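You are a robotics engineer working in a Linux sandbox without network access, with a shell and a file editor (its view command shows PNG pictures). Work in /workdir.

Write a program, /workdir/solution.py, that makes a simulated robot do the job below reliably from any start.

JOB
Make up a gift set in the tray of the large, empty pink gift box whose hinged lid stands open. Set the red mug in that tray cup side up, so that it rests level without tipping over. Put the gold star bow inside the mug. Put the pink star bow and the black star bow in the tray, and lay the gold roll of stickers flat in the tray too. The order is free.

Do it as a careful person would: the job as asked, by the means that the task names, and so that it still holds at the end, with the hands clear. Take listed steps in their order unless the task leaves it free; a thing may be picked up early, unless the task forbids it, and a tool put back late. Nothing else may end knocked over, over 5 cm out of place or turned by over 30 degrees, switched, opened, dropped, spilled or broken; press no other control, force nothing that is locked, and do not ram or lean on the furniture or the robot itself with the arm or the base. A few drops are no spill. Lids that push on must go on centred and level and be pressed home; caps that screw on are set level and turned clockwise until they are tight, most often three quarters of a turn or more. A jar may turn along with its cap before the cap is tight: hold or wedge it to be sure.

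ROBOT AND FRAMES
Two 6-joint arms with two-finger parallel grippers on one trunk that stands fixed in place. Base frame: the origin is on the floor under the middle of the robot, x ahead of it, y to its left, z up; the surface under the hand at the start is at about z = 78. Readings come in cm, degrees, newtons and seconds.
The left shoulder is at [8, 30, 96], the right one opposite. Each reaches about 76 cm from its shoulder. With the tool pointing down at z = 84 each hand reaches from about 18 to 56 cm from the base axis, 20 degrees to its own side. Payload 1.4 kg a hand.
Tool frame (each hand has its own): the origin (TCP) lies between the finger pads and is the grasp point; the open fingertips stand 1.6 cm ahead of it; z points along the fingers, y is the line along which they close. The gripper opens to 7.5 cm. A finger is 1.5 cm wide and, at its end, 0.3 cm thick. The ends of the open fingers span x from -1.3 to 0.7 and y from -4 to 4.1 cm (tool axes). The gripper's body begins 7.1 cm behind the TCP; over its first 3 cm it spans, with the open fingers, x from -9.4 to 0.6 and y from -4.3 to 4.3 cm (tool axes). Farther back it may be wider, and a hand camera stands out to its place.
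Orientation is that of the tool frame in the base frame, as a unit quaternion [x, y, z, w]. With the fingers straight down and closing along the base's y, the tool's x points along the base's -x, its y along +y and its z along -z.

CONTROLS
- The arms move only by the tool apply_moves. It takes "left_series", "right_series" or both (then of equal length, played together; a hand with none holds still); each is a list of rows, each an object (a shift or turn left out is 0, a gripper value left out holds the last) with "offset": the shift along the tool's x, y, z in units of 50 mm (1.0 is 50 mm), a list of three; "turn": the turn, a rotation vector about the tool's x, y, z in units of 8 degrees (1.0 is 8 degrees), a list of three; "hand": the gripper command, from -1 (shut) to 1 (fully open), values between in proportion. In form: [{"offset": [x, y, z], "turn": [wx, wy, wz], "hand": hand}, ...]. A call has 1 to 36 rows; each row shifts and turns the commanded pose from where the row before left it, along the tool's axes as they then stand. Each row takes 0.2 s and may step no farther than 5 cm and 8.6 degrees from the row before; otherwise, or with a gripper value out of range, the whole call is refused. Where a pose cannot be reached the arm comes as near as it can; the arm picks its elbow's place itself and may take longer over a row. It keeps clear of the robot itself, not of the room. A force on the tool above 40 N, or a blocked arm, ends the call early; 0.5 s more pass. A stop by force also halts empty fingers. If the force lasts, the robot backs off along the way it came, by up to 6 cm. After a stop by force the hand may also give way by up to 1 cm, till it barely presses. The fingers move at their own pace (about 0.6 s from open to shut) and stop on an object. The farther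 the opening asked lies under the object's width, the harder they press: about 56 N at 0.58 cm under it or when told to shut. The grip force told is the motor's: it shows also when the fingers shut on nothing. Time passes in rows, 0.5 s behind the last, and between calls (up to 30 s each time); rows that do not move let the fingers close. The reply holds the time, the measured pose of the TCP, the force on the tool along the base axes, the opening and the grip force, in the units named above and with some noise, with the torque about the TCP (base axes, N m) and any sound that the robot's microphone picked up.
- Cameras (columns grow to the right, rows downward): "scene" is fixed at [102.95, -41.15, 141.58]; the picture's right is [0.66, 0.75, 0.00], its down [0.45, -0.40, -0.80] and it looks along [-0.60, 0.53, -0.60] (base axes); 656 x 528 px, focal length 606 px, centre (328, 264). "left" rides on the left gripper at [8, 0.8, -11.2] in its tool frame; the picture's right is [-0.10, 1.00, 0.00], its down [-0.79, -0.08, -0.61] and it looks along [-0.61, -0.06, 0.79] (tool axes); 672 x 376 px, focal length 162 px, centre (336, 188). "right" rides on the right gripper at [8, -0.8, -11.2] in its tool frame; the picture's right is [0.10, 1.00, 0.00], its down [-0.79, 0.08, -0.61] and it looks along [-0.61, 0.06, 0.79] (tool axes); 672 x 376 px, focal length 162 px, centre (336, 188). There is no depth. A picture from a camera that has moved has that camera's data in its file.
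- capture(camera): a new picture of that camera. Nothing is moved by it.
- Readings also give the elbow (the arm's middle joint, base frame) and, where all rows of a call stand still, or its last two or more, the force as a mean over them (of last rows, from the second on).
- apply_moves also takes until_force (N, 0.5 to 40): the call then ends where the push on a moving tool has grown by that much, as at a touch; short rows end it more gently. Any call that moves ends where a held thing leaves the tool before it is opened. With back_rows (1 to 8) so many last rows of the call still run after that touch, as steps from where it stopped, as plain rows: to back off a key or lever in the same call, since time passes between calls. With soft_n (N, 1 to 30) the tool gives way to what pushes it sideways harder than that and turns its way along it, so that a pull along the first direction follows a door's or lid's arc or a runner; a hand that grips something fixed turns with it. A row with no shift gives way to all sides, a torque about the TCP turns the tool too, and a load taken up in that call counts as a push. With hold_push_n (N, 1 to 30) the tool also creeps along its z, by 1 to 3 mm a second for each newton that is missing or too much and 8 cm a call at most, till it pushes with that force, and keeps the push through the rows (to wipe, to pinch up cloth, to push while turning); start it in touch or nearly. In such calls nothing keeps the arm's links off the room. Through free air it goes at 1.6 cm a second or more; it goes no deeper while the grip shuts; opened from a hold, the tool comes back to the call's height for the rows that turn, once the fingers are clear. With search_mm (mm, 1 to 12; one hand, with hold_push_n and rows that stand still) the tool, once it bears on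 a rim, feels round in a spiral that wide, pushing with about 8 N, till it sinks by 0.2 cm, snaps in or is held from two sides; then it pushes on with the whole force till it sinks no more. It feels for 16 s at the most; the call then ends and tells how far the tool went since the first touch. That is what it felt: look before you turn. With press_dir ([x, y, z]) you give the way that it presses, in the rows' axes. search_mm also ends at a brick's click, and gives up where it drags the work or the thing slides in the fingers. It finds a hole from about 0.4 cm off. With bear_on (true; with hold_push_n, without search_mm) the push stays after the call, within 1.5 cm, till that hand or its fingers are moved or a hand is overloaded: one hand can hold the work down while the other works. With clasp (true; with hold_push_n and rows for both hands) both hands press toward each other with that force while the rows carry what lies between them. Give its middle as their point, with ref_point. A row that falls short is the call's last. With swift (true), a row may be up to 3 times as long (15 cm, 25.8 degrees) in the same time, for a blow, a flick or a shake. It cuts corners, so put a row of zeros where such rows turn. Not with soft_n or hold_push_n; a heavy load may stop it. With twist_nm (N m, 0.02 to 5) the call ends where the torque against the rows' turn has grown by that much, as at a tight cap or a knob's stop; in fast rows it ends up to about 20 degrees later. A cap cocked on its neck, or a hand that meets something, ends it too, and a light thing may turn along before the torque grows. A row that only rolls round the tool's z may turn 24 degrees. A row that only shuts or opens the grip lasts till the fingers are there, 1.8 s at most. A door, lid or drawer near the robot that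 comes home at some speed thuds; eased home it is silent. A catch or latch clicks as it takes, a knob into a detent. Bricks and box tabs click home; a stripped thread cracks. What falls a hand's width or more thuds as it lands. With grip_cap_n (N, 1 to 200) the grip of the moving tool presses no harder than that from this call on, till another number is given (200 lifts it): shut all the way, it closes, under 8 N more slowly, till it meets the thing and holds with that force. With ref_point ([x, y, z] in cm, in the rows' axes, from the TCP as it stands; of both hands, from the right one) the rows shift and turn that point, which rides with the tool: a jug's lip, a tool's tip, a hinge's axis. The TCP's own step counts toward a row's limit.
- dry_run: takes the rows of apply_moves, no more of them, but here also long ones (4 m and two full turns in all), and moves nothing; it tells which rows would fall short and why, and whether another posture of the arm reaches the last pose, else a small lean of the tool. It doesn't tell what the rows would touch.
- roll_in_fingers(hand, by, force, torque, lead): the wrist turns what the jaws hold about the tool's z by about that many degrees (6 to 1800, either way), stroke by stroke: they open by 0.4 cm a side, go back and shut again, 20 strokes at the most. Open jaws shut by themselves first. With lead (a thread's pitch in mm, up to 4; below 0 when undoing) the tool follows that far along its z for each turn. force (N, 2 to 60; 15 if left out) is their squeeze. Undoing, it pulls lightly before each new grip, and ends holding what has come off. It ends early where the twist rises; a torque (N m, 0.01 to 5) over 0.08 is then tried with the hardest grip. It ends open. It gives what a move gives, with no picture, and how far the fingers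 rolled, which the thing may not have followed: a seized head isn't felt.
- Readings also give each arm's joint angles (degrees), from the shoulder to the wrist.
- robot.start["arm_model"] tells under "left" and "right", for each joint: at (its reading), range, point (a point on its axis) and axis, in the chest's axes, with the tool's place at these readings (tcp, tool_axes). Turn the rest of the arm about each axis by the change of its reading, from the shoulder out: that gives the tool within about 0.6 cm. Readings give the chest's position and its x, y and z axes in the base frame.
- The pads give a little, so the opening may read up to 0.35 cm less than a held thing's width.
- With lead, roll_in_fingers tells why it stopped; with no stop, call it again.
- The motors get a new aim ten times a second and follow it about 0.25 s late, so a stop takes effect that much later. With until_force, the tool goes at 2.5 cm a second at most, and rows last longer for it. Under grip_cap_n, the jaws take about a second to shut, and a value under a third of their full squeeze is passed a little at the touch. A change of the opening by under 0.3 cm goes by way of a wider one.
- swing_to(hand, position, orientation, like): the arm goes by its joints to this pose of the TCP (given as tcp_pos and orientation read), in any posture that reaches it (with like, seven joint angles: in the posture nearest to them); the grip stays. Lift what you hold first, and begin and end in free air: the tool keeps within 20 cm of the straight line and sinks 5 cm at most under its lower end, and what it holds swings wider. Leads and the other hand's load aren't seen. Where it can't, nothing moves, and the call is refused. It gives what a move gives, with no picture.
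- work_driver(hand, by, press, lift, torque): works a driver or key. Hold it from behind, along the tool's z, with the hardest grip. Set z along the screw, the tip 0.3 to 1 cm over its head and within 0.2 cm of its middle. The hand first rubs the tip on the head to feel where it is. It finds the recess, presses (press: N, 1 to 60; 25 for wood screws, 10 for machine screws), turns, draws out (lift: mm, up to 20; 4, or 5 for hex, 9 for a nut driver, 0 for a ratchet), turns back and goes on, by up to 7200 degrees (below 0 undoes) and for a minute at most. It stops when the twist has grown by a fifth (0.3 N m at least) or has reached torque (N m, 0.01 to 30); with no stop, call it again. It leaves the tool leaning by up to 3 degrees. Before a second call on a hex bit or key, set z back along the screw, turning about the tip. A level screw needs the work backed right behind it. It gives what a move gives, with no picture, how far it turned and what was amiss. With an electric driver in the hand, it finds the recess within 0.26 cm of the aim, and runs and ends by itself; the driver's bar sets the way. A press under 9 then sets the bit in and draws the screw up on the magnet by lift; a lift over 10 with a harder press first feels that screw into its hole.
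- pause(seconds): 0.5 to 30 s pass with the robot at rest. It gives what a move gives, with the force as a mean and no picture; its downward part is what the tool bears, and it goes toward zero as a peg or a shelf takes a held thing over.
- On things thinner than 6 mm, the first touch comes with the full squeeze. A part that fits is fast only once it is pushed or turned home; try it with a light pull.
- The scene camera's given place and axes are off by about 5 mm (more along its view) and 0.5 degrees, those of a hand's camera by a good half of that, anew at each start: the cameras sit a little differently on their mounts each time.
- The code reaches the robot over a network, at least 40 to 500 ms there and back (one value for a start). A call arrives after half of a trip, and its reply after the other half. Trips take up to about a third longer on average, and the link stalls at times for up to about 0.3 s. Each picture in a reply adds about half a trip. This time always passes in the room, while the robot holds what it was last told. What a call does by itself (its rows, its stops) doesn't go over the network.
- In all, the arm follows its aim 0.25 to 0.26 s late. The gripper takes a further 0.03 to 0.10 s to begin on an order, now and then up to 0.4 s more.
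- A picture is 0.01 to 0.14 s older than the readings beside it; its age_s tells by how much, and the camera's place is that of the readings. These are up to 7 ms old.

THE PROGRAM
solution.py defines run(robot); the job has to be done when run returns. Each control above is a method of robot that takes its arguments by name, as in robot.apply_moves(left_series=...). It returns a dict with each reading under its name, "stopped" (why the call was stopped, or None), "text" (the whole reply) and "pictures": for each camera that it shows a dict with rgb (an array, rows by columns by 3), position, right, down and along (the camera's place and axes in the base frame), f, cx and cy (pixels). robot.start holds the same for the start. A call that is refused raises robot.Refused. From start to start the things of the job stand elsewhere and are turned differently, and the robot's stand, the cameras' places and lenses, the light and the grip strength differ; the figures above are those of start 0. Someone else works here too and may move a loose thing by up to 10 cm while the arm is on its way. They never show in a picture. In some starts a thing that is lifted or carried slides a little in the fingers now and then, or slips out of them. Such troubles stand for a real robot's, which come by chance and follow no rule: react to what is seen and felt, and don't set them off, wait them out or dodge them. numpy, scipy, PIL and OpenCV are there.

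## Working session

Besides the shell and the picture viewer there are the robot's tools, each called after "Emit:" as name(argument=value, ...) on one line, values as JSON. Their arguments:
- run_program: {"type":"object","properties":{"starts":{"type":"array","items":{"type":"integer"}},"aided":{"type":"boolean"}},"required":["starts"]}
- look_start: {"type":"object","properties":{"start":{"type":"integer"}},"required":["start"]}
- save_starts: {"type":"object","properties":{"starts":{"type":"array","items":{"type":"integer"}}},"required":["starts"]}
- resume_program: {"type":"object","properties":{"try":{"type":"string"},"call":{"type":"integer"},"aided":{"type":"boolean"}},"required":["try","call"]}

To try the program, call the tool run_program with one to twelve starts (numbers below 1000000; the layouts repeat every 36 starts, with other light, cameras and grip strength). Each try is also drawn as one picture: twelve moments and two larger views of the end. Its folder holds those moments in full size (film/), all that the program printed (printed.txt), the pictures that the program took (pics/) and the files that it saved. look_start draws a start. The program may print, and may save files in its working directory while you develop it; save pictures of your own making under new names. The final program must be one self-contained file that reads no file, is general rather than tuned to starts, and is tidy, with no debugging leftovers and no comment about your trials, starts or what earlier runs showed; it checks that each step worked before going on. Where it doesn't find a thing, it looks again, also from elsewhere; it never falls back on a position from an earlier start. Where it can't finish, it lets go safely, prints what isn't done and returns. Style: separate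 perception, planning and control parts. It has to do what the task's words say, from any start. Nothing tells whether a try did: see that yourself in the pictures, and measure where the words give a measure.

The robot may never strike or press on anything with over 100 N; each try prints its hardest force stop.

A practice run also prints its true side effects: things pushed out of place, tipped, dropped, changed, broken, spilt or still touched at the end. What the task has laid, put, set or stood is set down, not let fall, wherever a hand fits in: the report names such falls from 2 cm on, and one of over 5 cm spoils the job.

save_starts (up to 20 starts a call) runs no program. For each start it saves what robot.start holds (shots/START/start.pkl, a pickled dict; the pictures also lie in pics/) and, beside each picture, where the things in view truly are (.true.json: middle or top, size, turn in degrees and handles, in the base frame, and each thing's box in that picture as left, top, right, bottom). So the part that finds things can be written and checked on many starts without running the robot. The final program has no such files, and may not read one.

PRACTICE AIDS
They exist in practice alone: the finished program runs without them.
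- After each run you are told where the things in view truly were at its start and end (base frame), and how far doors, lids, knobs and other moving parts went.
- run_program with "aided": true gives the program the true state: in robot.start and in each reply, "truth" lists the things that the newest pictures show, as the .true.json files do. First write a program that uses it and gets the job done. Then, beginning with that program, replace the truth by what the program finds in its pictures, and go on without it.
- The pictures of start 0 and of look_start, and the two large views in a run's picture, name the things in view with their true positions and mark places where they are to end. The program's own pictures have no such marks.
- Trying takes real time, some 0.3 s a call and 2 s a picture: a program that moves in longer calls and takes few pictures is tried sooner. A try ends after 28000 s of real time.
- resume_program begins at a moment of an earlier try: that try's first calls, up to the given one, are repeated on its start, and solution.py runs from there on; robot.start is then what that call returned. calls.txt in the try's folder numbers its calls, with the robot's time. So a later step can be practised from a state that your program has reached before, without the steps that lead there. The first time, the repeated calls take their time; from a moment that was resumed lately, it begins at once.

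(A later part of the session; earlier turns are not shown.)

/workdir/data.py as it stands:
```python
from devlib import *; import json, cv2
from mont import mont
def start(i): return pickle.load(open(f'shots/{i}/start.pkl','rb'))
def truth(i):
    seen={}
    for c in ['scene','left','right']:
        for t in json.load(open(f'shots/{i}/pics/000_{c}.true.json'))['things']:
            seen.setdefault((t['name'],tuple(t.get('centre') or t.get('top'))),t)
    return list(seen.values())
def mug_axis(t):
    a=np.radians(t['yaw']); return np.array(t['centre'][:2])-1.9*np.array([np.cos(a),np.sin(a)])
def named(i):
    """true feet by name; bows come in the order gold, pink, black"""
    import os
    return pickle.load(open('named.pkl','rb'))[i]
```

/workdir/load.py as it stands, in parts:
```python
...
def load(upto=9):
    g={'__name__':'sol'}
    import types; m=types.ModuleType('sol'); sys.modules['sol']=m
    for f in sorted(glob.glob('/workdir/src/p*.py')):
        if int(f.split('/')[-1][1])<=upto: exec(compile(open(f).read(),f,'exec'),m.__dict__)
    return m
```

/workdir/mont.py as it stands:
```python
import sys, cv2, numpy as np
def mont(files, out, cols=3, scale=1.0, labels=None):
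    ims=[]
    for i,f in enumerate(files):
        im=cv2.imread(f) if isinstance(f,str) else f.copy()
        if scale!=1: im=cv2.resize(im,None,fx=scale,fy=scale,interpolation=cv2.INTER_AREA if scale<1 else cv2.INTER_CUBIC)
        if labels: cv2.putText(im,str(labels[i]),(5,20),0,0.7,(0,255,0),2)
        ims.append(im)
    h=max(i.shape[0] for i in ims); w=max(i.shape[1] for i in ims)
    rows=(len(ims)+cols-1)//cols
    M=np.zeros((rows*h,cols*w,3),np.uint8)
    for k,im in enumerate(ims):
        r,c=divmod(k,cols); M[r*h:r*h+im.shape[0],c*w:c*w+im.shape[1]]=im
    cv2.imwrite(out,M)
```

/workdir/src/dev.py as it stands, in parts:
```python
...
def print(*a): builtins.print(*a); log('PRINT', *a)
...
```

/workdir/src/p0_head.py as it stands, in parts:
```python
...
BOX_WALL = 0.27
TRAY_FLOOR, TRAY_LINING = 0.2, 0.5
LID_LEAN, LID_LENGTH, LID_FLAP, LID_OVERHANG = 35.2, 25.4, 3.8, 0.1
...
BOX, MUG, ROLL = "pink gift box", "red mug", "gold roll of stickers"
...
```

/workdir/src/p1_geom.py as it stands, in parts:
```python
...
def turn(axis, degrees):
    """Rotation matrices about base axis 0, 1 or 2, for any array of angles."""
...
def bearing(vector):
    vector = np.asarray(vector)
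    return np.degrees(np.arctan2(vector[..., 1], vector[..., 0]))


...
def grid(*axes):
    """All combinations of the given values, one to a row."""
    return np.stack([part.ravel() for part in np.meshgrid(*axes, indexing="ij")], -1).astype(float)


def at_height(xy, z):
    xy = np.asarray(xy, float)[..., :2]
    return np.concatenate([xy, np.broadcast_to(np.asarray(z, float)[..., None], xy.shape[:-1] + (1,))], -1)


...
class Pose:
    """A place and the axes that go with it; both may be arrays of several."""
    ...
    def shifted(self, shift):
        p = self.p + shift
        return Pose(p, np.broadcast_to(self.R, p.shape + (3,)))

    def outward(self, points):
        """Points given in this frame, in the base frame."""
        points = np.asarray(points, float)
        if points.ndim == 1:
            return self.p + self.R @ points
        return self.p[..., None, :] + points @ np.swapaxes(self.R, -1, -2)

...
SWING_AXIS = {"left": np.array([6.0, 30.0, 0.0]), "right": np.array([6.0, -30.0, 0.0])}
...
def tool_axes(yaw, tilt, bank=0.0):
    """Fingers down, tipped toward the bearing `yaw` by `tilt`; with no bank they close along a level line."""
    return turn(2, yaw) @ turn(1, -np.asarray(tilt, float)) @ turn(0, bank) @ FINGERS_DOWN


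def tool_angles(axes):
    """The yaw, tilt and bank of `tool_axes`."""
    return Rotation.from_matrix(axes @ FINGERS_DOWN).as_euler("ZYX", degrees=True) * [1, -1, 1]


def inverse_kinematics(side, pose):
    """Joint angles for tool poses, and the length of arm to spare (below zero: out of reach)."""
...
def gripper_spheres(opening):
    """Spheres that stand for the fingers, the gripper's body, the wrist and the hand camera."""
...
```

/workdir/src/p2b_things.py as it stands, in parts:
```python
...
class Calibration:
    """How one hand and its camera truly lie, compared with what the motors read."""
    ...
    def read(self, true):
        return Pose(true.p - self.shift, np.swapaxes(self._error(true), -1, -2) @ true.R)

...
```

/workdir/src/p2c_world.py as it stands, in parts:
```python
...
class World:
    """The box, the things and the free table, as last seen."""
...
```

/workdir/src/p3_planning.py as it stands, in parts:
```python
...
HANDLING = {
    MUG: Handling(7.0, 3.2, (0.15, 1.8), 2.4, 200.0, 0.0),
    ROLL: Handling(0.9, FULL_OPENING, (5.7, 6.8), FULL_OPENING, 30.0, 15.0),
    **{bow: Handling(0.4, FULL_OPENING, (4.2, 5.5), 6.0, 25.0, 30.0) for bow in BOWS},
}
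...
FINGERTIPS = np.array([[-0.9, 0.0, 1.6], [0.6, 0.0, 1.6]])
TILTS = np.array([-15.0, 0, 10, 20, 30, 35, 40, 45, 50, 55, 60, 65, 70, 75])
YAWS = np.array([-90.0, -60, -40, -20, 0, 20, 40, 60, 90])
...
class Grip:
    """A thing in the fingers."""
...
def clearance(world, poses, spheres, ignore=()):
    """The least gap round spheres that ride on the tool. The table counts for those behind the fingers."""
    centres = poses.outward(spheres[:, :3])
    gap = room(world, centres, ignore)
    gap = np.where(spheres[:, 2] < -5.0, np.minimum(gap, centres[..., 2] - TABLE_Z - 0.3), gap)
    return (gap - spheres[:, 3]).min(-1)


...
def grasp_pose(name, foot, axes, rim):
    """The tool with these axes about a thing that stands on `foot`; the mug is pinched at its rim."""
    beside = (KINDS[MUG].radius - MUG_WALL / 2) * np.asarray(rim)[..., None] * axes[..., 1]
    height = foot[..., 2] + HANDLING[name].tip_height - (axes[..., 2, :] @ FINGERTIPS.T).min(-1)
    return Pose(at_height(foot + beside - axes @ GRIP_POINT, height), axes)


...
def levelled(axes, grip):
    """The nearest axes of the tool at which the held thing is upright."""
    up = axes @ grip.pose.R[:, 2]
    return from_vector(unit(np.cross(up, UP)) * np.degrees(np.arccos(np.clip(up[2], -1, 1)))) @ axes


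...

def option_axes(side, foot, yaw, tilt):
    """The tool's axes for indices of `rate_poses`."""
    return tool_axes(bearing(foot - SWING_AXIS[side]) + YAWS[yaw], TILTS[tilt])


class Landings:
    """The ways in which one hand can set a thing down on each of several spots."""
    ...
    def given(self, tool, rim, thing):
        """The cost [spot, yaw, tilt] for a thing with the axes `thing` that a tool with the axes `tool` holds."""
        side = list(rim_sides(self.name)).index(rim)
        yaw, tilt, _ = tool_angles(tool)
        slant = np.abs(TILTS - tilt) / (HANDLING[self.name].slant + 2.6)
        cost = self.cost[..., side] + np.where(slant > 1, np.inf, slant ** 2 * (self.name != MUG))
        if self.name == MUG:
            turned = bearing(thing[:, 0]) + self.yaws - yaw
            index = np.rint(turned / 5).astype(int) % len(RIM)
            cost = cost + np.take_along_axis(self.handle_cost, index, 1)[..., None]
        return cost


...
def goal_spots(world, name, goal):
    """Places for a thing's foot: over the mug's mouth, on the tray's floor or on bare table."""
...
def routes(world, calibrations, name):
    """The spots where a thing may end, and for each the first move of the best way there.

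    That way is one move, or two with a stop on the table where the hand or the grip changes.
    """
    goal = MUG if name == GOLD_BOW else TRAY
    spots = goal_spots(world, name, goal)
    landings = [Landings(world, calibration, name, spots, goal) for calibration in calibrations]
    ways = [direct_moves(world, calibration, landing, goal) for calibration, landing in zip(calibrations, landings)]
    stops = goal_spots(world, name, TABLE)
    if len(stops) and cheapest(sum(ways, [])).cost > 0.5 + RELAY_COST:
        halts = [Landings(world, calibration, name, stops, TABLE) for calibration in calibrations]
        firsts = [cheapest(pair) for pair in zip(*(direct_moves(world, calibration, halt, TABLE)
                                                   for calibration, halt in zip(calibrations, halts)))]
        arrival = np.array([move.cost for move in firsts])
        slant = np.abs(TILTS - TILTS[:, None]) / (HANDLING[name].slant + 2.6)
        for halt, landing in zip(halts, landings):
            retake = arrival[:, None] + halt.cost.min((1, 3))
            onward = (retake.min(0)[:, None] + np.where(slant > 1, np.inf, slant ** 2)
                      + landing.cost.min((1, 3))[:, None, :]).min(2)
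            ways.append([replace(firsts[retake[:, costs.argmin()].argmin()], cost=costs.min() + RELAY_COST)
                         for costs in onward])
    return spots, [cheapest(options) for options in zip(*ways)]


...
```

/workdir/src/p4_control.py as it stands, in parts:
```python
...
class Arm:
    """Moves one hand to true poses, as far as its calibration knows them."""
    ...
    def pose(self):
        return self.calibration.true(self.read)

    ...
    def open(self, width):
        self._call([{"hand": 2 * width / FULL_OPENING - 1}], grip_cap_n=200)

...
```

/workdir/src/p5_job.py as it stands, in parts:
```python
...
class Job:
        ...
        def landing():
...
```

```bash
cd /workdir && cut -c1-260 runs/008_start0/log.txt | grep -v "^  \[" | tail -70; ls runs/008_start0; cat devlib.py load.py t_plan.py
```

```text
LOOK [92] right True twist [1.7 1.4 1. ] shift [-0.01  0.13 -0.64] | red mu[58.7 21.7] black [29.7 27.4] gold r[66.8 -9.2] pink s[ 66.7 -18.8] h4
     truth mug[58.2 21.7 82.7] star[58.9 21.6 79.6] star[ 66.4 -18.8  79.2] star[30.4 27.7 78.9] seal[66.4 -9.4 79.8]
LOOK [93] scene None | red mu[58.7 21.7] black [29.7 27.4] gold r[66.8 -9.2] pink s[ 66.7 -18.8] h4
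     truth mug[58.2 21.7 82.7] star[58.9 21.6 79.6] star[ 66.4 -18.8  79.2] star[30.4 27.7 78.9] seal[66.4 -9.4 79.8]
PICK black star bow right [108.  45.   0.] rim 0 -> tray [69.26 -0.42 79.4 ] cost 5.3
LOOK [96] right False twist [1.7 1.4 1. ] shift [-0.01  0.13 -0.64] | red mu[58.7 21.7] black [29.8 28.3] gold r[66.8 -9.2] pink s[ 66.7 -18.8] h4
     truth mug[58.2 21.7 82.7] star[58.9 21.6 79.6] star[ 66.4 -18.8  79.2] star[30.4 27.7 78.9] seal[66.4 -9.4 79.8]
LOOK [98] right False twist [1.7 1.4 1. ] shift [-0.01  0.13 -0.64] | red mu[58.7 21.7] black [29.7 28.4] gold r[66.8 -9.2] pink s[ 66.7 -18.8] h4
     truth mug[58.2 21.7 82.7] star[58.9 21.6 79.6] star[ 66.4 -18.8  79.2] star[30.4 27.7 78.9]<tool [3.1 0.  3.1]> seal[66.4 -9.4 79.8]
SET tray [69.26 -0.42 79.4 ]
LOOK [112] right True twist [1.9 1.6 1.7] shift [ 0.1   0.19 -0.9 ] grip [1.33 0.   1.78] up [-0.15 -0.01  0.99] | red mu[58.7 21.7] gold r[66.8 -9.5] pink s[ 66.7 -18.8] h2
     truth mug[58.2 21.7 82.7] star[58.9 21.6 79.6] star[ 66.4 -18.8  79.2] star[66.4 -1.3 91.2]tilt10<tool [0.3 0.1 0.6]> seal[66.4 -9.4 79.8]
LOOK [114] right False twist [1.9 1.6 1.7] shift [ 0.1   0.19 -0.9 ] grip [ 1.33 -0.    1.78] up [-0.15 -0.02  0.99] | red mu[58.7 21.7] gold r[66.8 -9.5] pink s[ 66.7 -18.8] h2
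     truth mug[58.2 21.7 82.7] star[58.9 21.6 79.6] star[ 66.4 -18.8  79.2] star[69.1 -0.1 83.5]tilt10<tool [ 0.4 -0.1  0.6]> seal[66.4 -9.4 79.8]
LOOK [123] right True twist [2.  1.5 1.6] shift [ 0.18 -0.14 -1.02] | red mu[58.7 21.7] gold r[66.8 -9.6] pink s[ 67.  -19.1] black [69.4 -0.6] h2
     truth mug[58.2 21.7 82.7] star[58.9 21.6 79.6] star[ 66.4 -18.8  79.2] star[69.  -0.6 79.2] seal[66.4 -9.4 79.8]
LOOK [124] scene None | red mu[58.7 21.7] gold r[66.8 -9.6] pink s[ 67.  -19.1] black [69.4 -0.6] h2
     truth mug[58.2 21.7 82.7] star[58.9 21.6 79.6] star[ 66.4 -18.8  79.2] star[69.  -0.6 79.2] seal[66.4 -9.4 79.8]
PICK red mug left [-9. 30.  0.] rim -1 -> table [33. 15. 78.] cost 5.5
LOOK [128] left True twist [ 1.2 -0.9  2. ] shift [-0.07  0.92 -0.32] | red mu[58.7 21.8] gold r[66.8 -9.6] pink s[ 67.  -19.1] black [69.4 -0.6] h2
     truth mug[58.2 21.7 82.7] star[ 66.4 -18.8  79.2] star[69.  -0.6 79.2] seal[66.4 -9.4 79.8]
LOOK [130] left True twist [ 1.1 -0.9  2. ] shift [ 0.05  0.85 -0.2 ] | red mu[58.7 21.8] gold r[66.8 -9.6] pink s[ 67.  -19.1] black [69.4 -0.6] h2
     truth mug[58.2 21.7 82.7]<tool [4.3 3.5 6.8]> star[ 66.4 -18.8  79.2] star[69.  -0.6 79.2] seal[66.4 -9.4 79.8]
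SET table [33. 15. 78.]
LOOK [142] left True twist [ 1.3 -1.1  1.9] shift [-0.09  0.76 -0.38] grip [3.76 3.86 7.62] up [-0.01 -0.01  1.  ] | gold r[66.8 -9.6] pink s[ 67.  -19.1] black [69.4 -0.6] h2
     truth mug[57.  21.7 86. ]tilt3<tool [1.9 3.5 3.1]> star[ 66.4 -18.8  79.2] star[69.  -0.6 79.2] seal[66.4 -9.4 79.8]
PRINT Setback: no place for the red mug
SET table None
LOOK [143] left True twist [ 1.3 -1.1  1.9] shift [-0.1   0.75 -0.39] grip [3.76 3.86 7.64] up [-0.02 -0.02  1.  ] | gold r[66.8 -9.6] pink s[ 67.  -19.1] black [69.4 -0.6] h2
     truth mug[57.1 21.7 86.1]tilt3<tool [1.7 3.6 3.1]> star[ 66.4 -18.8  79.2] star[69.  -0.6 79.2] seal[66.4 -9.4 79.8]
Traceback (most recent call last):
  File "solution.py", line 1469, in run
    self.set_down(arm, move.goal, move.spot)
    ~~~~~~~~~~~~~^^^^^^^^^^^^^^^^^^^^^^^^^^^
  File "solution.py", line 1651, in g
    try: r = f(self, *a, **k)
             ~^^^^^^^^^^^^^^^
  File "solution.py", line 1585, in set_down
    spot, pose = landing()
                 ~~~~~~~^^
  File "solution.py", line 1580, in landing
    raise Setback(f"no place for the {name}")
<run_path>.Setback: no place for the red mug

During handling of the above exception, another exception occurred:

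Traceback (most recent call last):
  File "solution.py", line 1696, in run
    try: _run(_Robot(robot))
         ~~~~^^^^^^^^^^^^^^^
  File "solution.py", line 1628, in run
    Job(robot).run()
    ~~~~~~~~~~~~~~^^
  File "solution.py", line 1472, in run
    self.recover(arm)
    ~~~~~~~~~~~~^^^^^
  File "solution.py", line 1619, in recover
    self.set_down(arm, TABLE, None)
    ~~~~~~~~~~~~~^^^^^^^^^^^^^^^^^^
  File "solution.py", line 1651, in g
    try: r = f(self, *a, **k)
             ~^^^^^^^^^^^^^^^
  File "solution.py", line 1585, in set_down
    spot, pose = landing()
                 ~~~~~~~^^
  File "solution.py", line 1580, in landing
    raise Setback(f"no place for the {name}")
<run_path>.Setback: no place for the red mug

cpu 36.917476761
calls.txt
film
film.png
log.txt
pics
printed.txt
solution.py
states.pkl
import numpy as np, time, pickle
from scipy.spatial.transform import Rotation as Rot
def pose_of(r,s):
    return np.array(r[s+'_tcp_pos'],float), Rot.from_quat(r[s+'_orientation']).as_matrix()
DOWN=np.diag([-1.,1,-1])
def ori(yaw,tilt,roll=0):
    return Rot.from_euler('z',yaw,degrees=True).as_matrix()@Rot.from_euler('y',-tilt,degrees=True).as_matrix()@DOWN@Rot.from_euler('z',roll,degrees=True).as_matrix()
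def rows_to(p0,R0,p1,R1,step=4.0,turn=7.5,hand=None,nmin=1):
    rv=Rot.from_matrix(R0.T@R1).as_rotvec()
    n=max(nmin,int(np.ceil(np.linalg.norm(p1-p0)/step)),int(np.ceil(np.degrees(np.linalg.norm(rv))/turn)))
    rows=[];R=R0
    for i in range(n):
        r={'offset':(R.T@(p1-p0)/n/5).tolist(),'turn':(np.degrees(rv)/n/8).tolist()}
        if hand is not None: r['hand']=hand
        rows.append(r); R=R@Rot.from_rotvec(rv/n).as_matrix()
    return rows
class H:
    def __init__(s,robot,side):
        s.robot=robot;s.side=side;s.p,s.R=pose_of(robot.start,side)
    def go(s,p,R=None,step=4.0,hand=None,nmin=1,tag='',**kw):
        R=s.R if R is None else R; p=np.array(p,float)
        rows=rows_to(s.p,s.R,p,R,step=step,hand=hand,nmin=nmin)
        for i in range(0,len(rows),36):
            r=s.robot.apply_moves(**{s.side+'_series':rows[i:i+36]},**kw)
        s.p,s.R=p,R
        q,Q=pose_of(r,s.side)
        print(tag,s.side,'t',r['t'],'cmd',np.round(p,2),'err',np.round(q-p,2),'rot',np.round(np.degrees(Rot.from_matrix(Q@R.T).as_rotvec()),1),'F',r[s.side+'_ft_force'],'w',r[s.side+'_grip_width'],r[s.side+'_grasp_force'],'stop',r['stopped'],list(r.get('pictures',{})))
        return r
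def ik(side,p,R):
    sg=1 if side=='left' else -1
    W=p+R@np.array([-4.4,0,-16.65])
    d=W[:2]-np.array([6,30*sg]); a=np.arctan2(d[1],d[0])
    M=Rot.from_euler('z',-a).as_matrix()@R@DOWN
    pit,q5,q6=Rot.from_matrix(M).as_euler('YXZ',degrees=True)
    P=np.radians(180+pit)
    u=np.hypot(*d)-2-7.38*np.sin(P); z=W[2]-96-7.38*np.cos(P)
    L1,L2=26.4,25.21; D=np.hypot(u,z)
    c=(D*D-L1*L1-L2*L2)/(2*L1*L2)
    if abs(c)>1: return None,D
    e=np.arccos(c); q2=np.degrees(np.arctan2(u,z)-np.arctan2(L2*np.sin(e),L1+L2*c)); q3=np.degrees(e)+13.77
    return np.array([-sg*np.degrees(a),q2,q3,180+pit-q2-q3,90+sg*q5,sg*q6]),D
def proj(c,P):
    d=np.asarray(P,float)-c['position']; z=d@c['along']
    return np.stack([c['cx']+c['f']*(d@c['right'])/z,c['cy']+c['f']*(d@c['down'])/z],-1)
def ray(c,uv):
    uv=np.asarray(uv,float)
    return c['along']+((uv[...,0:1]-c['cx'])*c['right']+(uv[...,1:2]-c['cy'])*c['down'])/c['f']
import builtins
_lf=None
def quiet():
    global _lf
    _lf=open('log.txt','w')
    def pr(*a,**k): builtins.print(*a,file=_lf,flush=True)
    globals()['print']=pr
def find(r,name,near=None):
    L=[t for t in r['truth'] if t['name']==name]
    if near is not None: L.sort(key=lambda t:np.hypot(t['centre'][0]-near[0],t['centre'][1]-near[1]))
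    return L[0] if L else None
def az(side,p): return np.degrees(np.arctan2(p[1]-(30 if side=='left' else -30),p[0]-6))
def wid(w): return w/3.75-1
import glob,sys
def load(upto=9):
    g={'__name__':'sol'}
    import types; m=types.ModuleType('sol'); sys.modules['sol']=m
    for f in sorted(glob.glob('/workdir/src/p*.py')):
        if int(f.split('/')[-1][1])<=upto: exec(compile(open(f).read(),f,'exec'),m.__dict__)
    return m
from data import *; from load import load
import sys
S=load(3); np.set_printoptions(suppress=True,linewidth=200)
def world_of(i):
    s=start(i); N=named(i); W=S.World(); v=S.View(s['pictures']['scene'])
    for side in S.SIDES: v.block_arm(side,S.Pose(*pose_of(s,side)),7.5)
    W.box=S.find_box(v); W.observe(v,False)
    err={n[:6]:(S.apart(W.things[n].p,N[n]).round(1) if n in W.things else None) for n in S.KINDS}
    hb=S.wrap(W.handle_bearings()-N['handle']); 
    W.box=S.Pose(S.at_height(N['box'][0],78),S.turn(2,N['box'][1]))
    W.things={n:S.Pose(N[n],np.eye(3)) for n in S.KINDS}; W.handle=10.0*(np.abs(S.wrap(S.bearing(S.RIM)-N['handle']))<6)
    return W,err,hb
if __name__=='__main__':
  for i in map(int,sys.argv[1:]):
    W,err,hb=world_of(i); C=[S.Calibration(s) for s in S.SIDES]; t0=time.time()
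    print(i,{k:None if v is None else float(v) for k,v in err.items()},len(hb),hb.min().round(),hb.max().round())
    for step in range(12):
        if not W.undone(): break
        m=S.plan_move(W,C,[n for n in W.undone()])
        if m is None: print('   STUCK',W.undone()); break
        c=C[S.SIDES.index(m.side)]; th=W.things[m.name]; g=S.grasp_pose(m.name,th.p,m.axes,m.rim)
        grip=S.Grip(m.name,g.inverse()@th,m.rim,5); W.held=m.name; del W.things[m.name]
        L=S.plan_landing(W,c,grip,g,m.goal,m.spot)
        if L is None: print('   NO LANDING',m); break
        spot,p=L; sph=np.vstack([S.gripper_spheres(5),grip.spheres()])
        path=S.plan_travel(W,c,S.above(W,m.side,m.name,g,th.p),S.above(W,m.side,m.name,p,spot),sph)
        rel=lambda P: (S.wrap(S.tool_angles(P.R)[:2]-[S.bearing(P.p-S.SWING_AXIS[m.side]),0])).round().astype(int)
        print(f"   {m.name[:9]:9s} {m.side:5s} {th.p[:2].round()} {rel(g)} -> {m.goal[:5]:5s} {spot.round()} {rel(p)} cost {m.cost:.1f} path",None if path is None else (path.p[:,2].max().round(1),S.clearance(W,path,sph).min().round(1)))
        W.held=None
        if m.goal==S.MUG: W.bow_in_mug=True
        else: W.things[m.name]=S.Pose(spot,S.turn(2,S.bearing((p@grip.pose).R[:,0])))
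    print('   t',round(time.time()-t0,1))
```

```bash
cd /workdir && cat > replay.py <<'EOF'
import pickle, sys, numpy as np, json, glob
from load import load
from PIL import Image
S=load(9); np.set_printoptions(suppress=True,linewidth=200,precision=2)
def states(run):
    d=glob.glob(f'runs/{run}*')[0]
    return d, pickle.load(open(d+'/states.pkl','rb'))
def build(blob):
    s=pickle.loads(blob); W=S.World(); P=lambda d: S.Pose(d['p'],d['R'])
    W.box=s['box'] and P(s['box']); W.things={k:P(v) for k,v in s['things'].items()}; W.handle=s['handle']; W.held=s['held']; W.bow_in_mug=s['bow_in_mug']
    if s.get('clutter') is not None: W.clutter=s['clutter'].astype(np.float32)/255
    else: W.clutter[:]=0
    A={}
    for side,a in s['arms'].items():
        arm=S.Arm.__new__(S.Arm); arm.side=side; arm.read=P(a['read']); arm.command=arm.read; arm.opening=a['opening']; arm.told_mount=P(a['told'])
        arm.calibration=S.Calibration(side,P(a['mount']),a['twist'],a['shift'],a['known']); arm.mount_fitted=a['fitted']; A[side]=arm
    grip=s['grip'] and P(s['grip'])
    return W,A,grip
def at(run,n,after=True):
    d,st=states(run)
    for e in st:
        if e[0]==n: return d,e,build(e[3] if after else e[2])
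def picture(d,n,side):
    f=glob.glob(f'{d}/pics/{n:03d}_{side}*.png')[0]; c=json.load(open(f[:-4]+'.json')); 
    c['rgb']=np.array(Image.open(f).convert('RGB')); return c
EOF
ls runs/008_start0/pics | tail -8; cat runs/008_start0/pics/142_left.json; cat > /tmp/a.py <<'EOF'
import sys; sys.path.insert(0,'/workdir')
from replay import *
d,e,(W,A,g)=at('008',142)
arm=A['left']; grip=S.Grip(S.MUG,g,-1,1.0)
spots=S.goal_spots(W,S.MUG,S.TABLE); print(len(spots))
L=S.Landings(W,arm.calibration,S.MUG,spots,S.TABLE)
print(np.isfinite(L.cost).mean(), np.isfinite(L.handle_cost).mean())
level=S.levelled(arm.pose.R,grip); print(S.tool_angles(level))
EOF
python /tmp/a.py
```

```text
150_left.json
150_left.png
152_left.json
152_left.png
165_left.json
165_left.png
166_left.json
166_left.png
431
0.49363790373071115 0.9819541118845063
[-8.55 26.43 -1.66]cat: runs/008_start0/pics/142_left.json: No such file or directory
```

View /workdir/runs/008_start0/film.png

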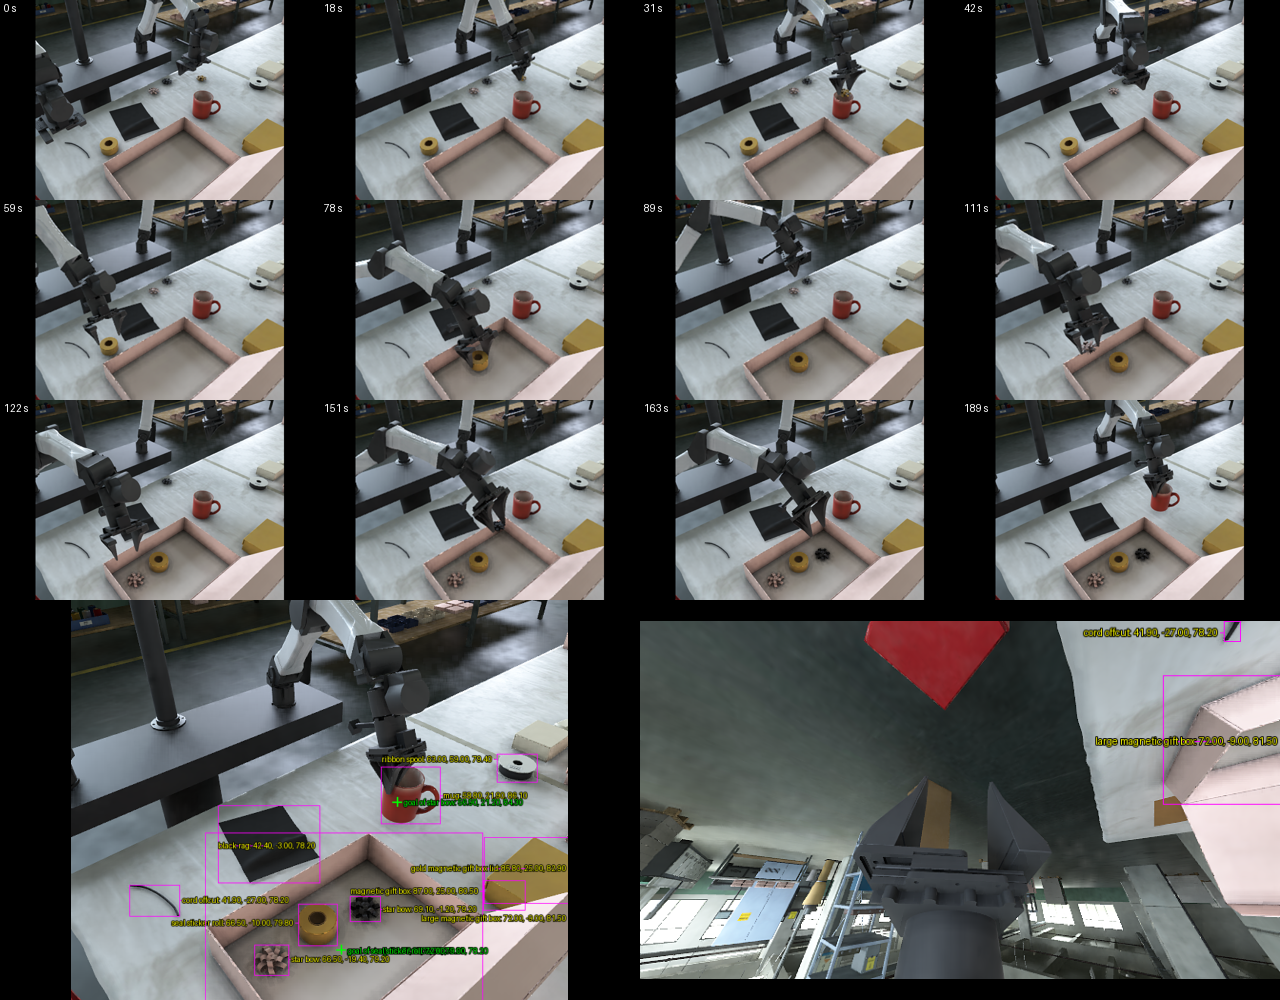

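```bash
cd /workdir && python - <<'EOF'
import re
p='src/p3_planning.py'; s=open(p).read()
s=s.replace("""        slant = np.abs(TILTS - tilt) / (HANDLING[self.name].slant + 2.6)
        cost = self.cost[..., side] + np.where(slant > 1, np.inf, slant ** 2 * (self.name != MUG))
""","""        cost = self.cost[..., side] + slant_cost(self.name)[np.abs(TILTS - tilt).argmin()]
""")
s=s.replace("""        slant = np.abs(TILTS - TILTS[:, None]) / (HANDLING[name].slant + 2.6)
""","")
s=s.replace("""            onward = (retake.min(0)[:, None] + np.where(slant > 1, np.inf, slant ** 2)
                      + landing.cost.min((1, 3))[:, None, :]).min(2)
""","""            onward = (retake.min(0)[:, None] + slant_cost(name) + landing.cost.min((1, 3))[:, None, :]).min(2)
""")
s=s.replace('''def option_axes(''','''def slant_cost(name):
    """The cost of taking a thing up at one of TILTS and setting it down at another."""
    slant = np.abs(TILTS - TILTS[:, None]) / (HANDLING[name].slant + 1.0)
    return np.where(slant > 1, np.inf, slant ** 2)


def option_axes(''')
s=s.replace("TILTS = np.array([-15.0, 0, 10, 20, 30, 35,","TILTS = np.array([-15.0, 0, 10, 20, 25, 30, 35,")
open(p,'w').write(s)
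p='src/p0_head.py'; s=open(p).read()
s=s.replace("TRAY_FLOOR, TRAY_LINING = 0.2, 0.5","TRAY_FLOOR, TRAY_LINING = 0.3, 0.5")
open(p,'w').write(s)
EOF
cat layouts.txt | cut -c1-200 | head -40
(python t_plan.py $(seq 0 17) > /tmp/pa.txt 2>&1 &) ; python t_plan.py $(seq 18 35) > /tmp/pb.txt 2>&1; sleep 15; cat /tmp/pa.txt /tmp/pb.txt | sed 's/np.float64//g' > /tmp/plan.txt; grep -c . /tmp/plan.txt; grep -E "^[0-9]|STUCK|NO LAND|None$|cost ([6-9]|[1-9][0-9])" /tmp/plan.txt | cut -c1-130 | sed -E 's/^([0-9]+) .*/\1/'
```

```text
--- 0
   large magnetic gift box (72.0, -9.0, 81.5) [34.5, 25.2, 7.0] -92.0 0 slr
   mug (60.0, 21.9, 82.7) [11.6, 7.8, 9.5] 25.0 0 slr
   pink large magnetic gift box tray (72.0, -9.0, 78.2) [33.5, 24.2] -92.0 None slr
   seal sticker roll (49.4, -18.6, 79.5) [6.4, 6.4, 3.0] -152.0 0 slr
   star bow (30.4, 27.0, 78.9) [5.2, 5.2, 1.9] 9.0 0 slr
   star bow (32.6, 16.4, 78.9) [5.2, 5.2, 1.9] -68.0 0 slr
   star bow (40.2, 42.5, 78.9) [5.2, 5.2, 1.9] 168.0 0 slr
   other: [('cord offcut', (41.9, -27.0)), ('black rag', (42.4, -3.0)), ('ribbon spool', (63.0, 59.0)), ('gold magnetic gift box ribbon tab', (80.8, 25.0))]
--- 1
   large magnetic gift box (67.0, -19.0, 81.5) [34.5, 25.2, 7.0] -92.0 0 slr
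   mug (65.4, 11.2, 82.7) [11.6, 7.8, 9.5] -117.0 0 slr
   pink large magnetic gift box tray (67.0, -19.0, 78.2) [33.5, 24.2] -92.0 None slr
   seal sticker roll (32.5, -31.3, 79.5) [6.4, 6.4, 3.0] 163.0 0 slr
   star bow (24.3, 23.2, 78.9) [5.2, 5.2, 1.9] 90.0 0 slr
   star bow (37.8, 19.3, 78.9) [5.2, 5.2, 1.9] -153.0 0 slr
   star bow (50.7, 9.7, 78.9) [5.2, 5.2, 1.9] 58.0 0 slr
   other: [('cord offcut', (36.9, -37.0)), ('black rag', (37.4, -13.0)), ('ribbon spool', (58.0, 49.0)), ('sliding gift box', (56.0, 65.0)), ('gold magnetic gift box ribbon tab', (75.8, 15.0)), ('pink
--- 2
   large magnetic gift box (72.0, -9.0, 81.5) [34.5, 25.2, 7.0] -92.0 0 slr
   mug (66.1, 28.6, 82.7) [11.6, 7.8, 9.5] 127.0 0 slr
   pink large magnetic gift box tray (72.0, -9.0, 78.2) [33.5, 24.2] -92.0 None slr
   seal sticker roll (52.7, -21.2, 79.5) [6.4, 6.4, 3.0] -61.0 0 slr
   star bow (28.4, 20.2, 78.9) [5.2, 5.2, 1.9] 148.0 0 slr
   star bow (45.2, 24.7, 78.9) [5.2, 5.2, 1.9] 160.0 0 slr
   star bow (49.3, 12.4, 78.9) [5.2, 5.2, 1.9] -139.0 0 slr
   other: [('cord offcut', (41.9, -27.0)), ('black rag', (42.4, -3.0)), ('ribbon spool', (63.0, 59.0)), ('gold magnetic gift box ribbon tab', (80.8, 25.0))]
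--- 3
   large magnetic gift box (77.0, -14.0, 81.5) [34.5, 25.2, 7.0] -92.0 0 slr
   mug (74.0, 13.6, 82.7) [11.6, 7.8, 9.5] -168.0 0 slr
   pink large magnetic gift box tray (77.0, -14.0, 78.2) [33.5, 24.2] -92.0 None slr
   seal sticker roll (43.4, -21.8, 79.5) [6.4, 6.4, 3.0] 170.0 0 slr
   star bow (36.9, 20.1, 78.9) [5.2, 5.2, 1.9] 146.0 0 slr
   star bow (48.6, 20.0, 78.9) [5.2, 5.2, 1.9] 79.0 0 slr
   star bow (49.0, 7.2, 78.9) [5.2, 5.2, 1.9] -103.0 0 slr
   other: [('cord offcut', (46.9, -32.0)), ('black rag', (47.4, -8.0)), ('ribbon spool', (68.0, 54.0))]
--- 4
   large magnetic gift box (51.6, -57.3, 81.5) [34.5, 25.2, 7.0] -137.0 0 slr
   mug (67.0, -20.1, 82.7) [11.6, 7.8, 9.5] 64.0 0 slr
   pink large magnetic gift box tray (51.6, -57.3, 78.2) [33.5, 24.2] -137.0 None slr
264
0
1
2
3
   red mug   left  [76. 14.] [-3 65] -> table [39.  9. 78.] [-5 65] cost 6.8 path ((91.5), (3.0))
   STUCK ['black star bow']
4
5
6
7
8
   black sta left  [19. 14.] [41  0] -> table [36.  6. 78.] [ 0 10] cost 6.0 path ((91.5), (3.0))
9
   red mug   left  [66. 12.] [17 45] -> table [30. 12. 78.] [-7 45] cost 7.0 path ((91.5), (3.0))
   red mug   left  [30. 12.] [-7 20] -> table [24. 12. 78.] [-8 20] cost 6.1 path ((91.5), (3.0))
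10
11
12
13
14
   red mug   left  [75.  5.] [-3 70] -> table [30.  3. 78.] [-6 70] cost 10.9 path ((100.0), (2.2))
15
   red mug   right [ 75. -16.] [-17  65] -> tray  [ 76. -32.  78.] [ 3 65] cost 6.5 path ((100.0), (2.6))
   STUCK ['black star bow']
16
   black sta left  [29. 35.] [41 35] -> tray  [68.  2. 80.] [20 50] cost 6.6 path ((94.0), (3.0))
17
   STUCK ['black star bow']
18
19
20
21
   STUCK ['black star bow']
22
23
24
25
26
   black sta left  [46. 32.] [-20  20] -> table [45.  9. 78.] [ 0 20] cost 6.1 path ((91.5), (3.0))
27
28
29
30
   STUCK ['black star bow']
31
32
33
34
35
```

```bash
cd /workdir && python - <<'EOF'
import re
t=open('/tmp/plan.txt').read()
blocks=re.split(r'\n(?=\d)',t)
from data import named
for b in blocks:
    i=int(b.split()[0])
    if i in (0,3,9,14,15,16,17,21,30,2,4):
        N=named(i); print(i,'box',N['box']); print('\n'.join(l[:100] for l in b.split('\n')[1:]))
print([ (i,tuple(int(round(x)) for x in named(i)['box'][0][:2]),int(named(i)['box'][1])) for i in range(36)])
EOF
```

```text
0 box ([72.0, -9.0], -2.0)
   gold star left  [40. 42.] [40 20] -> red m [58. 21. 88.] [ 0 25] cost 0.7 path ((94.0), (2.9))
   gold roll right [ 49. -19.] [-20  40] -> tray  [ 69. -19.  78.] [-20  45] cost 2.4 path ((91.5), 
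   pink star right [33. 16.] [-20  30] -> tray  [ 64. -12.  80.] [-20  35] cost 3.9 path ((91.5), (3
   black sta right [30. 27.] [ 0 40] -> tray  [69. -7. 80.] [ 0 50] cost 4.2 path ((91.5), (3.0))
   red mug   left  [58. 21.] [ 4 55] -> tray  [66.  2. 78.] [-17  55] cost 1.7 path ((100.0), (3.0))
   t 11.1
2 box ([72.0, -9.0], -2.0)
   gold star left  [45. 25.] [-20  35] -> red m [67. 27. 88.] [ 0 40] cost 0.8 path ((94.0), (2.9))
   gold roll right [ 53. -21.] [ 0 35] -> tray  [ 68. -19.  78.] [-20  40] cost 1.5 path ((91.5), (3
   pink star right [49. 12.] [-20  40] -> tray  [69. -7. 78.] [-20  50] cost 3.4 path ((91.5), (3.0)
   black sta right [28. 20.] [20 30] -> tray  [ 64. -12.  80.] [-20  35] cost 4.7 path ((91.5), (3.0
   red mug   left  [67. 27.] [43 65] -> tray  [68.  2. 78.] [-38  65] cost 3.7 path ((100.0), (3.0))
   t 10.4
3 box ([77.0, -14.0], -2.0)
   gold star left  [49. 20.] [-20  45] -> red m [76. 14. 88.] [ 0 65] cost 2.7 path ((94.0), (2.4))
   gold roll right [ 43. -22.] [-41  45] -> tray  [ 73. -18.  80.] [ 0 50] cost 3.5 path ((91.5), (3
   pink star right [49.  7.] [ 0 40] -> tray  [ 72. -26.  80.] [-20  50] cost 5.8 path ((91.5), (3.0
   red mug   left  [76. 14.] [-3 65] -> table [39.  9. 78.] [-5 65] cost 6.8 path ((91.5), (3.0))
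   red mug   right [39.  9.] [24 60] -> tray  [71. -9. 78.] [-17  60] cost 2.3 path ((100.0), (3.0))
   STUCK ['black star bow']
   t 9.7
4 box ([51.6, -57.3], -47.0)
   gold star right [64.  3.] [ 0 45] -> red m [ 66. -22.  88.] [ 0 40] cost 1.7 path ((94.0), (2.9))
   gold roll right [ 27. -44.] [-41  20] -> tray  [ 54. -48.  78.] [ 0 20] cost 0.8 path ((91.5), (3
   pink star right [ 58. -27.] [20 30] -> tray  [ 48. -67.  78.] [ 0 25] cost 0.7 path ((91.5), (3.0
   black sta right [ 38. -14.] [ 0 20] -> tray  [ 41. -59.  78.] [ 0 20] cost 0.3 path ((91.5), (3.0
   red mug   right [ 66. -22.] [ 4 40] -> tray  [ 50. -57.  78.] [ 4 40] cost 0.6 path ((97.0), (3.0
   t 35.5
9 box ([77.0, -24.0], -2.0)
   gold star left  [48. 27.] [ 0 35] -> red m [66. 12. 88.] [ 0 45] cost 1.0 path ((94.0), (2.7))
   gold roll right [ 49. -32.] [ 0 35] -> tray  [ 70. -29.  80.] [ 0 40] cost 3.5 path ((91.5), (3.0
   pink star right [47.  1.] [-20  40] -> tray  [ 74. -12.  80.] [ 0 55] cost 5.6 path ((91.5), (3.0
   black sta right [36. 21.] [-20  40] -> tray  [ 74. -20.  80.] [ 0 50] cost 4.4 path ((91.5), (3.0
   red mug   left  [66. 12.] [17 45] -> table [30. 12. 78.] [-7 45] cost 7.0 path ((91.5), (3.0))
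   red mug   left  [30. 12.] [-7 20] -> table [24. 12. 78.] [-8 20] cost 6.1 path ((91.5), (3.0))
   red mug   right [24. 12.] [37 60] -> tray  [ 75. -36.  78.] [-3 60] cost 5.6 path ((100.0), (2.7)
   t 15.6
14 box ([72.0, -19.0], -2.0)
   gold star left  [49. 24.] [-20  45] -> red m [75.  5. 88.] [ 0 70] cost 3.1 path ((94.0), (2.3))
   gold roll right [ 53. -40.] [ 0 40] -> tray  [ 69. -12.  78.] [-20  45] cost 1.4 path ((91.5), (3
   pink star right [43. 14.] [ 0 30] -> tray  [ 66. -28.  78.] [ 0 30] cost 0.9 path ((91.5), (3.0))
   black sta right [34. 22.] [ 0 35] -> tray  [ 69. -21.  78.] [ 0 40] cost 1.9 path ((91.5), (3.0))
   red mug   left  [75.  5.] [-3 70] -> table [30.  3. 78.] [-6 70] cost 10.9 path ((100.0), (2.2))
   red mug   right [30.  3.] [ 5 65] -> tray  [ 78. -27.  78.] [ 3 65] cost 3.9 path ((97.0), (3.0))
   t 10.6
15 box ([77.0, -44.0], -2.0)
   gold star right [52.  4.] [-20  45] -> red m [ 75. -16.  88.] [ 0 60] cost 2.3 path ((94.0), (2.6
   gold roll right [ 48. -52.] [40 35] -> tray  [ 70. -38.  80.] [ 0 40] cost 5.0 path ((91.5), (3.0
   pink star right [ 56. -17.] [ 0 40] -> tray  [ 74. -47.  80.] [ 0 55] cost 4.7 path ((91.5), (3.0
   red mug   right [ 75. -16.] [-17  65] -> tray  [ 76. -32.  78.] [ 3 65] cost 6.5 path ((100.0), (
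   STUCK ['black star bow']
   t 6.8
16 box ([72.0, -9.0], -2.0)
   gold star left  [48. 16.] [20 25] -> red m [61. 18. 88.] [ 0 30] cost 0.6 path ((94.0), (2.9))
   gold roll right [ 39. -22.] [41 45] -> tray  [ 68. -10.  78.] [-20  45] cost 2.2 path ((91.5), (3
   pink star right [37. 16.] [-20  30] -> tray  [ 67. -20.  78.] [-20  40] cost 1.6 path ((91.5), (3
   black sta left  [29. 35.] [41 35] -> tray  [68.  2. 80.] [20 50] cost 6.6 path ((94.0), (3.0))
   red mug   right [61. 18.] [-17  70] -> tray  [ 78. -19.  78.] [-17  70] cost 4.6 path ((100.0), (
   t 9.8
17 box ([77.0, -14.0], -2.0)
   gold star left  [55. 25.] [-20  35] -> red m [69. 25. 88.] [ 0 45] cost 1.1 path ((94.0), (2.7))
   gold roll right [ 48. -24.] [-20  45] -> tray  [ 73. -18.  80.] [ 0 50] cost 3.3 path ((91.5), (3
   pink star right [51.  6.] [ 0 40] -> tray  [ 72. -26.  80.] [-20  50] cost 5.6 path ((91.5), (3.0
   red mug   left  [69. 25.] [23 70] -> tray  [71. -3. 78.] [ 3 70] cost 4.4 path ((100.0), (2.9))
   STUCK ['black star bow']
   t 5.8
21 box ([77.0, -14.0], -2.0)
   gold star left  [49. 39.] [-20  35] -> red m [67. 21. 88.] [ 0 45] cost 1.0 path ((94.0), (2.7))
   gold roll right [ 45. -23.] [ 0 45] -> tray  [ 73. -18.  80.] [ 0 50] cost 3.1 path ((91.5), (3.0
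   pink star right [54. 11.] [-20  45] -> tray  [ 72. -26.  80.] [-20  50] cost 5.4 path ((91.5), (3
   red mug   left  [67. 21.] [-3 45] -> table [36. 21. 78.] [-7 45] cost 4.5 path ((91.5), (3.0))
   red mug   right [36. 21.] [24 60] -> tray  [71. -9. 78.] [-17  60] cost 2.3 path ((100.0), (2.8))
   STUCK ['black star bow']
   t 8.3
30 box ([77.0, -14.0], -2.0)
   gold star left  [43. 27.] [-20  40] -> red m [73. 22. 88.] [ 0 55] cost 1.6 path ((94.0), (2.6))
   gold roll right [ 53. -22.] [-20  45] -> tray  [ 73. -18.  80.] [ 0 50] cost 3.4 path ((91.5), (3
   pink star right [48.  7.] [ 0 40] -> tray  [ 72. -26.  80.] [-20  50] cost 5.5 path ((91.5), (3.0
   red mug   left  [73. 22.] [-3 55] -> table [48. 18. 78.] [-5 55] cost 5.3 path ((91.5), (3.0))
   red mug   right [48. 18.] [23 65] -> tray  [73. -9. 78.] [-17  65] cost 2.8 path ((97.0), (2.8))
   STUCK ['black star bow']
   t 9.7
[(0, (72, -9), -2), (1, (67, -19), -2), (2, (72, -9), -2), (3, (77, -14), -2), (4, (52, -57), -47), (5, (67, -9), -2), (6, (67, -14), -2), (7, (72, -9), -2), (8, (62, -14), -2), (9, (77, -24), -2), (10, (67, -4), -2), (11, (67, -14), -2), (12, (72, -9), -2), (13, (72, -9), -2), (14, (72, -19), -2), (15, (77, -44), -2), (16, (72, -9), -2), (17, (77, -14), -2), (18, (67, -14), -2), (19, (52, -57), -47), (20, (72, -49), -2), (21, (77, -14), -2), (22, (72, -14), -2), (23, (67, -9), -2), (24, (72, -9), -2), (25, (67, -14), -2), (26, (72, -9), -2), (27, (72, -9), -2), (28, (72, 1), -2), (29, (67, -9), -2), (30, (77, -14), -2), (31, (62, -9), -2), (32, (67, -4), -2), (33, (72, -14), -2), (34, (67, -19), -2), (35, (67, -14), -2)]
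```

```bash
cd /workdir && cat > /tmp/m.py <<'EOF'
import sys; sys.path.insert(0,'/workdir')
from load import load
import numpy as np
S=load(3)
def show(bx,by,drop,yaws,tilts,banks=(0,),opening=6.0,mingap=0.4,minspare=0.3):
    W=S.World(); W.box=S.Pose(np.array([bx,by,78.]),S.turn(2,-2))
    xs=np.arange(-9,4.1,1.0); ys=np.arange(13.5,-14,-1.0)
    g=S.grid(xs,ys); feet=W.box.outward(S.at_height(g,0.3+drop))
    best=np.full(len(feet),-9.0)
    for side in S.SIDES:
      for yaw in yaws:
        for t in tilts:
          for b in banks:
            ax=S.tool_axes(S.bearing(feet-S.SWING_AXIS[side])+yaw,t,b)
            P=S.grasp_pose(S.PINK_BOW,feet,ax,0)
            P=P.shifted(S.UP*abs(np.sin(np.radians(b)))*2.0)
            j,sp=S.inverse_kinematics(side,P)
            ok=(sp>minspare)&(np.minimum(j-S.JOINT_LOW,S.JOINT_HIGH-j).min(-1)>0)
            if not ok.any(): continue
            gap=np.full(len(feet),-9.0); gap[ok]=S.clearance(W,P[ok],S.gripper_spheres(opening))
            best=np.maximum(best,gap)
    best=best.reshape(len(xs),len(ys))
    for x,row in zip(xs,best): print(f'{bx+x:4.0f}',''.join(' .' if v<mingap else f'{min(v,2.99)*10:3.0f}'[1:] if False else (' %d'%min(9,int(v*4))) for v in row))
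    print()
show(77,-14,0,np.arange(-60,61,10),np.arange(25,66,2.5))
show(77,-14,1.2,np.arange(-60,61,10),np.arange(25,66,2.5))
show(77,-14,1.2,S.YAWS,S.TILTS)
show(77,-14,0.6,np.arange(-60,61,10),np.arange(20,66,2.5),(-20,-10,0,10,20))
EOF
python /tmp/m.py
```

```text
  68  . . . . . . . . . . . . . . . . . . . . . . . . . . . .
  69  . . . . . . . . . . . . . . . . . . . . . . . . . . . .
  70  . . . . . . . . . . . . . . . . . . . . . . . . . . . .
  71  . . . . . . . . . . . . . . . . . . . . 2 2 2 2 2 2 . .
  72  . . . . . . . . . . . . . . . . 1 1 1 2 2 3 3 3 3 2 . .
  73  . . . . . . . . . . . . . 1 1 2 3 3 3 3 4 5 5 5 4 2 . .
  74  . . . . . . . . . . . . 2 2 2 2 3 4 4 4 4 5 5 5 5 3 1 .
  75  . . . . . . . . . . . . . . . . . . . . . . . . . . . .
  76  . . . . . . . . . . . . . . . . . . . . . . . . . . . .
  77  . . . . . . . . . . . . . . . . . . . . . . . . . . . .
  78  . . . . . . . . . . . . . . . . . . . . . . . . . . . .
  79  . . . . . . . . . . . . . . . . . . . . . . . . . . . .
  80  . . . . . . . . . . . . . . . . . . . . . . . . . . . .
  81  . . . . . . . . . . . . . . . . . . . . . . . . . . . .

  68  . . . . . . . . . . . . . . . . . . . . . . . . . . . .
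  69  . . . . . . . . . . . . . . . . . . . . . . . . . . . .
  70  . . . . . . . . . . . . . . . . . 2 2 2 2 3 3 3 3 2 . .
  71  . . . . . . . . . . . . . 1 2 2 2 3 4 4 4 5 5 5 5 2 . .
  72  . . . . . . . . . . 2 2 2 4 4 4 4 5 5 5 6 7 7 7 6 3 1 .
  73  . . . . . . . . . . 2 3 3 4 4 4 5 6 6 6 7 8 8 8 6 5 2 .
  74  . . . . . . . . 2 2 3 4 4 5 6 6 6 7 7 7 7 7 7 7 6 5 2 .
  75  . . . . . . . . . . . 2 2 2 3 3 3 3 3 3 3 3 4 4 4 2 1 .
  76  . . . . . . . . . . . . . . . . . . . . . . . . . . . .
  77  . . . . . . . . . . . . . . . . . . . . . . . . . . . .
  78  . . . . . . . . . . . . . . . . . . . . . . . . . . . .
  79  . . . . . . . . . . . . . . . . . . . . . . . . . . . .
  80  . . . . . . . . . . . . . . . . . . . . . . . . . . . .
  81  . . . . . . . . . . . . . . . . . . . . . . . . . . . .

  68  . . . . . . . . . . . . . . . . . . . . . . . . . . . .
  69  . . . . . . . . . . . . . . . . . . . . . . . . . . . .
  70  . . . . . . . . . . . . . . . . . . . . . . . . 1 . . .
  71  . . . . . . . . . . . . . . . 2 2 1 1 1 3 3 3 4 4 . . .
  72  . . . . . . . . . . . . 2 2 2 2 3 3 4 4 4 4 4 4 3 3 . .
  73  . . . . . . . . . . 2 2 3 3 4 4 4 4 4 4 7 7 7 7 4 4 1 .
  74  . . . . . . . . . . 3 3 3 3 4 4 6 6 6 6 6 6 6 6 6 5 1 .
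  75  . . . . . . . . . . . . . 1 1 1 2 2 2 2 2 3 3 3 3 1 1 .
  76  . . . . . . . . . . . . . . . . . . . . . . . . . . . .
  77  . . . . . . . . . . . . . . . . . . . . . . . . . . . .
  78  . . . . . . . . . . . . . . . . . . . . . . . . . . . .
  79  . . . . . . . . . . . . . . . . . . . . . . . . . . . .
  80  . . . . . . . . . . . . . . . . . . . . . . . . . . . .
  81  . . . . . . . . . . . . . . . . . . . . . . . . . . . .

  68  . . . . . . . . . . . . . . . . . . . . . . . . . . . .
  69  . . . . . . . . . . . . . . . . . . . 1 2 1 . . . . . .
  70  . . . . . . . . . 1 1 2 2 2 3 2 2 2 2 3 3 3 3 2 2 1 2 .
  71  . . . . . . . 2 1 2 2 2 3 3 3 4 4 4 4 5 5 5 4 4 3 3 2 .
  72  . . . . . 1 1 3 3 4 4 4 5 4 4 5 5 5 6 7 7 7 6 5 5 4 4 .
  73  . . . . . 2 2 4 4 4 5 5 6 6 6 7 7 7 7 8 8 8 7 6 6 6 4 .
  74  . . . . . . . 2 2 5 5 5 6 6 7 7 6 6 7 7 7 7 7 6 6 5 4 .
  75  . . . . . . . . . . 2 2 2 3 3 3 3 3 3 4 4 4 4 4 4 3 1 .
  76  . . . . . . . . . . . . . . . . . . . . . . . . . . . .
  77  . . . . . . . . . . . . . . . . . . . . . . . . . . . .
  78  . . . . . . . . . . . . . . . . . . . . . . . . . . . .
  79  . . . . . . . . . . . . . . . . . . . . . . . . . . . .
  80  . . . . . . . . . . . . . . . . . . . . . . . . . . . .
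  81  . . . . . . . . . . . . . . . . . . . . . . . . . . . .
```

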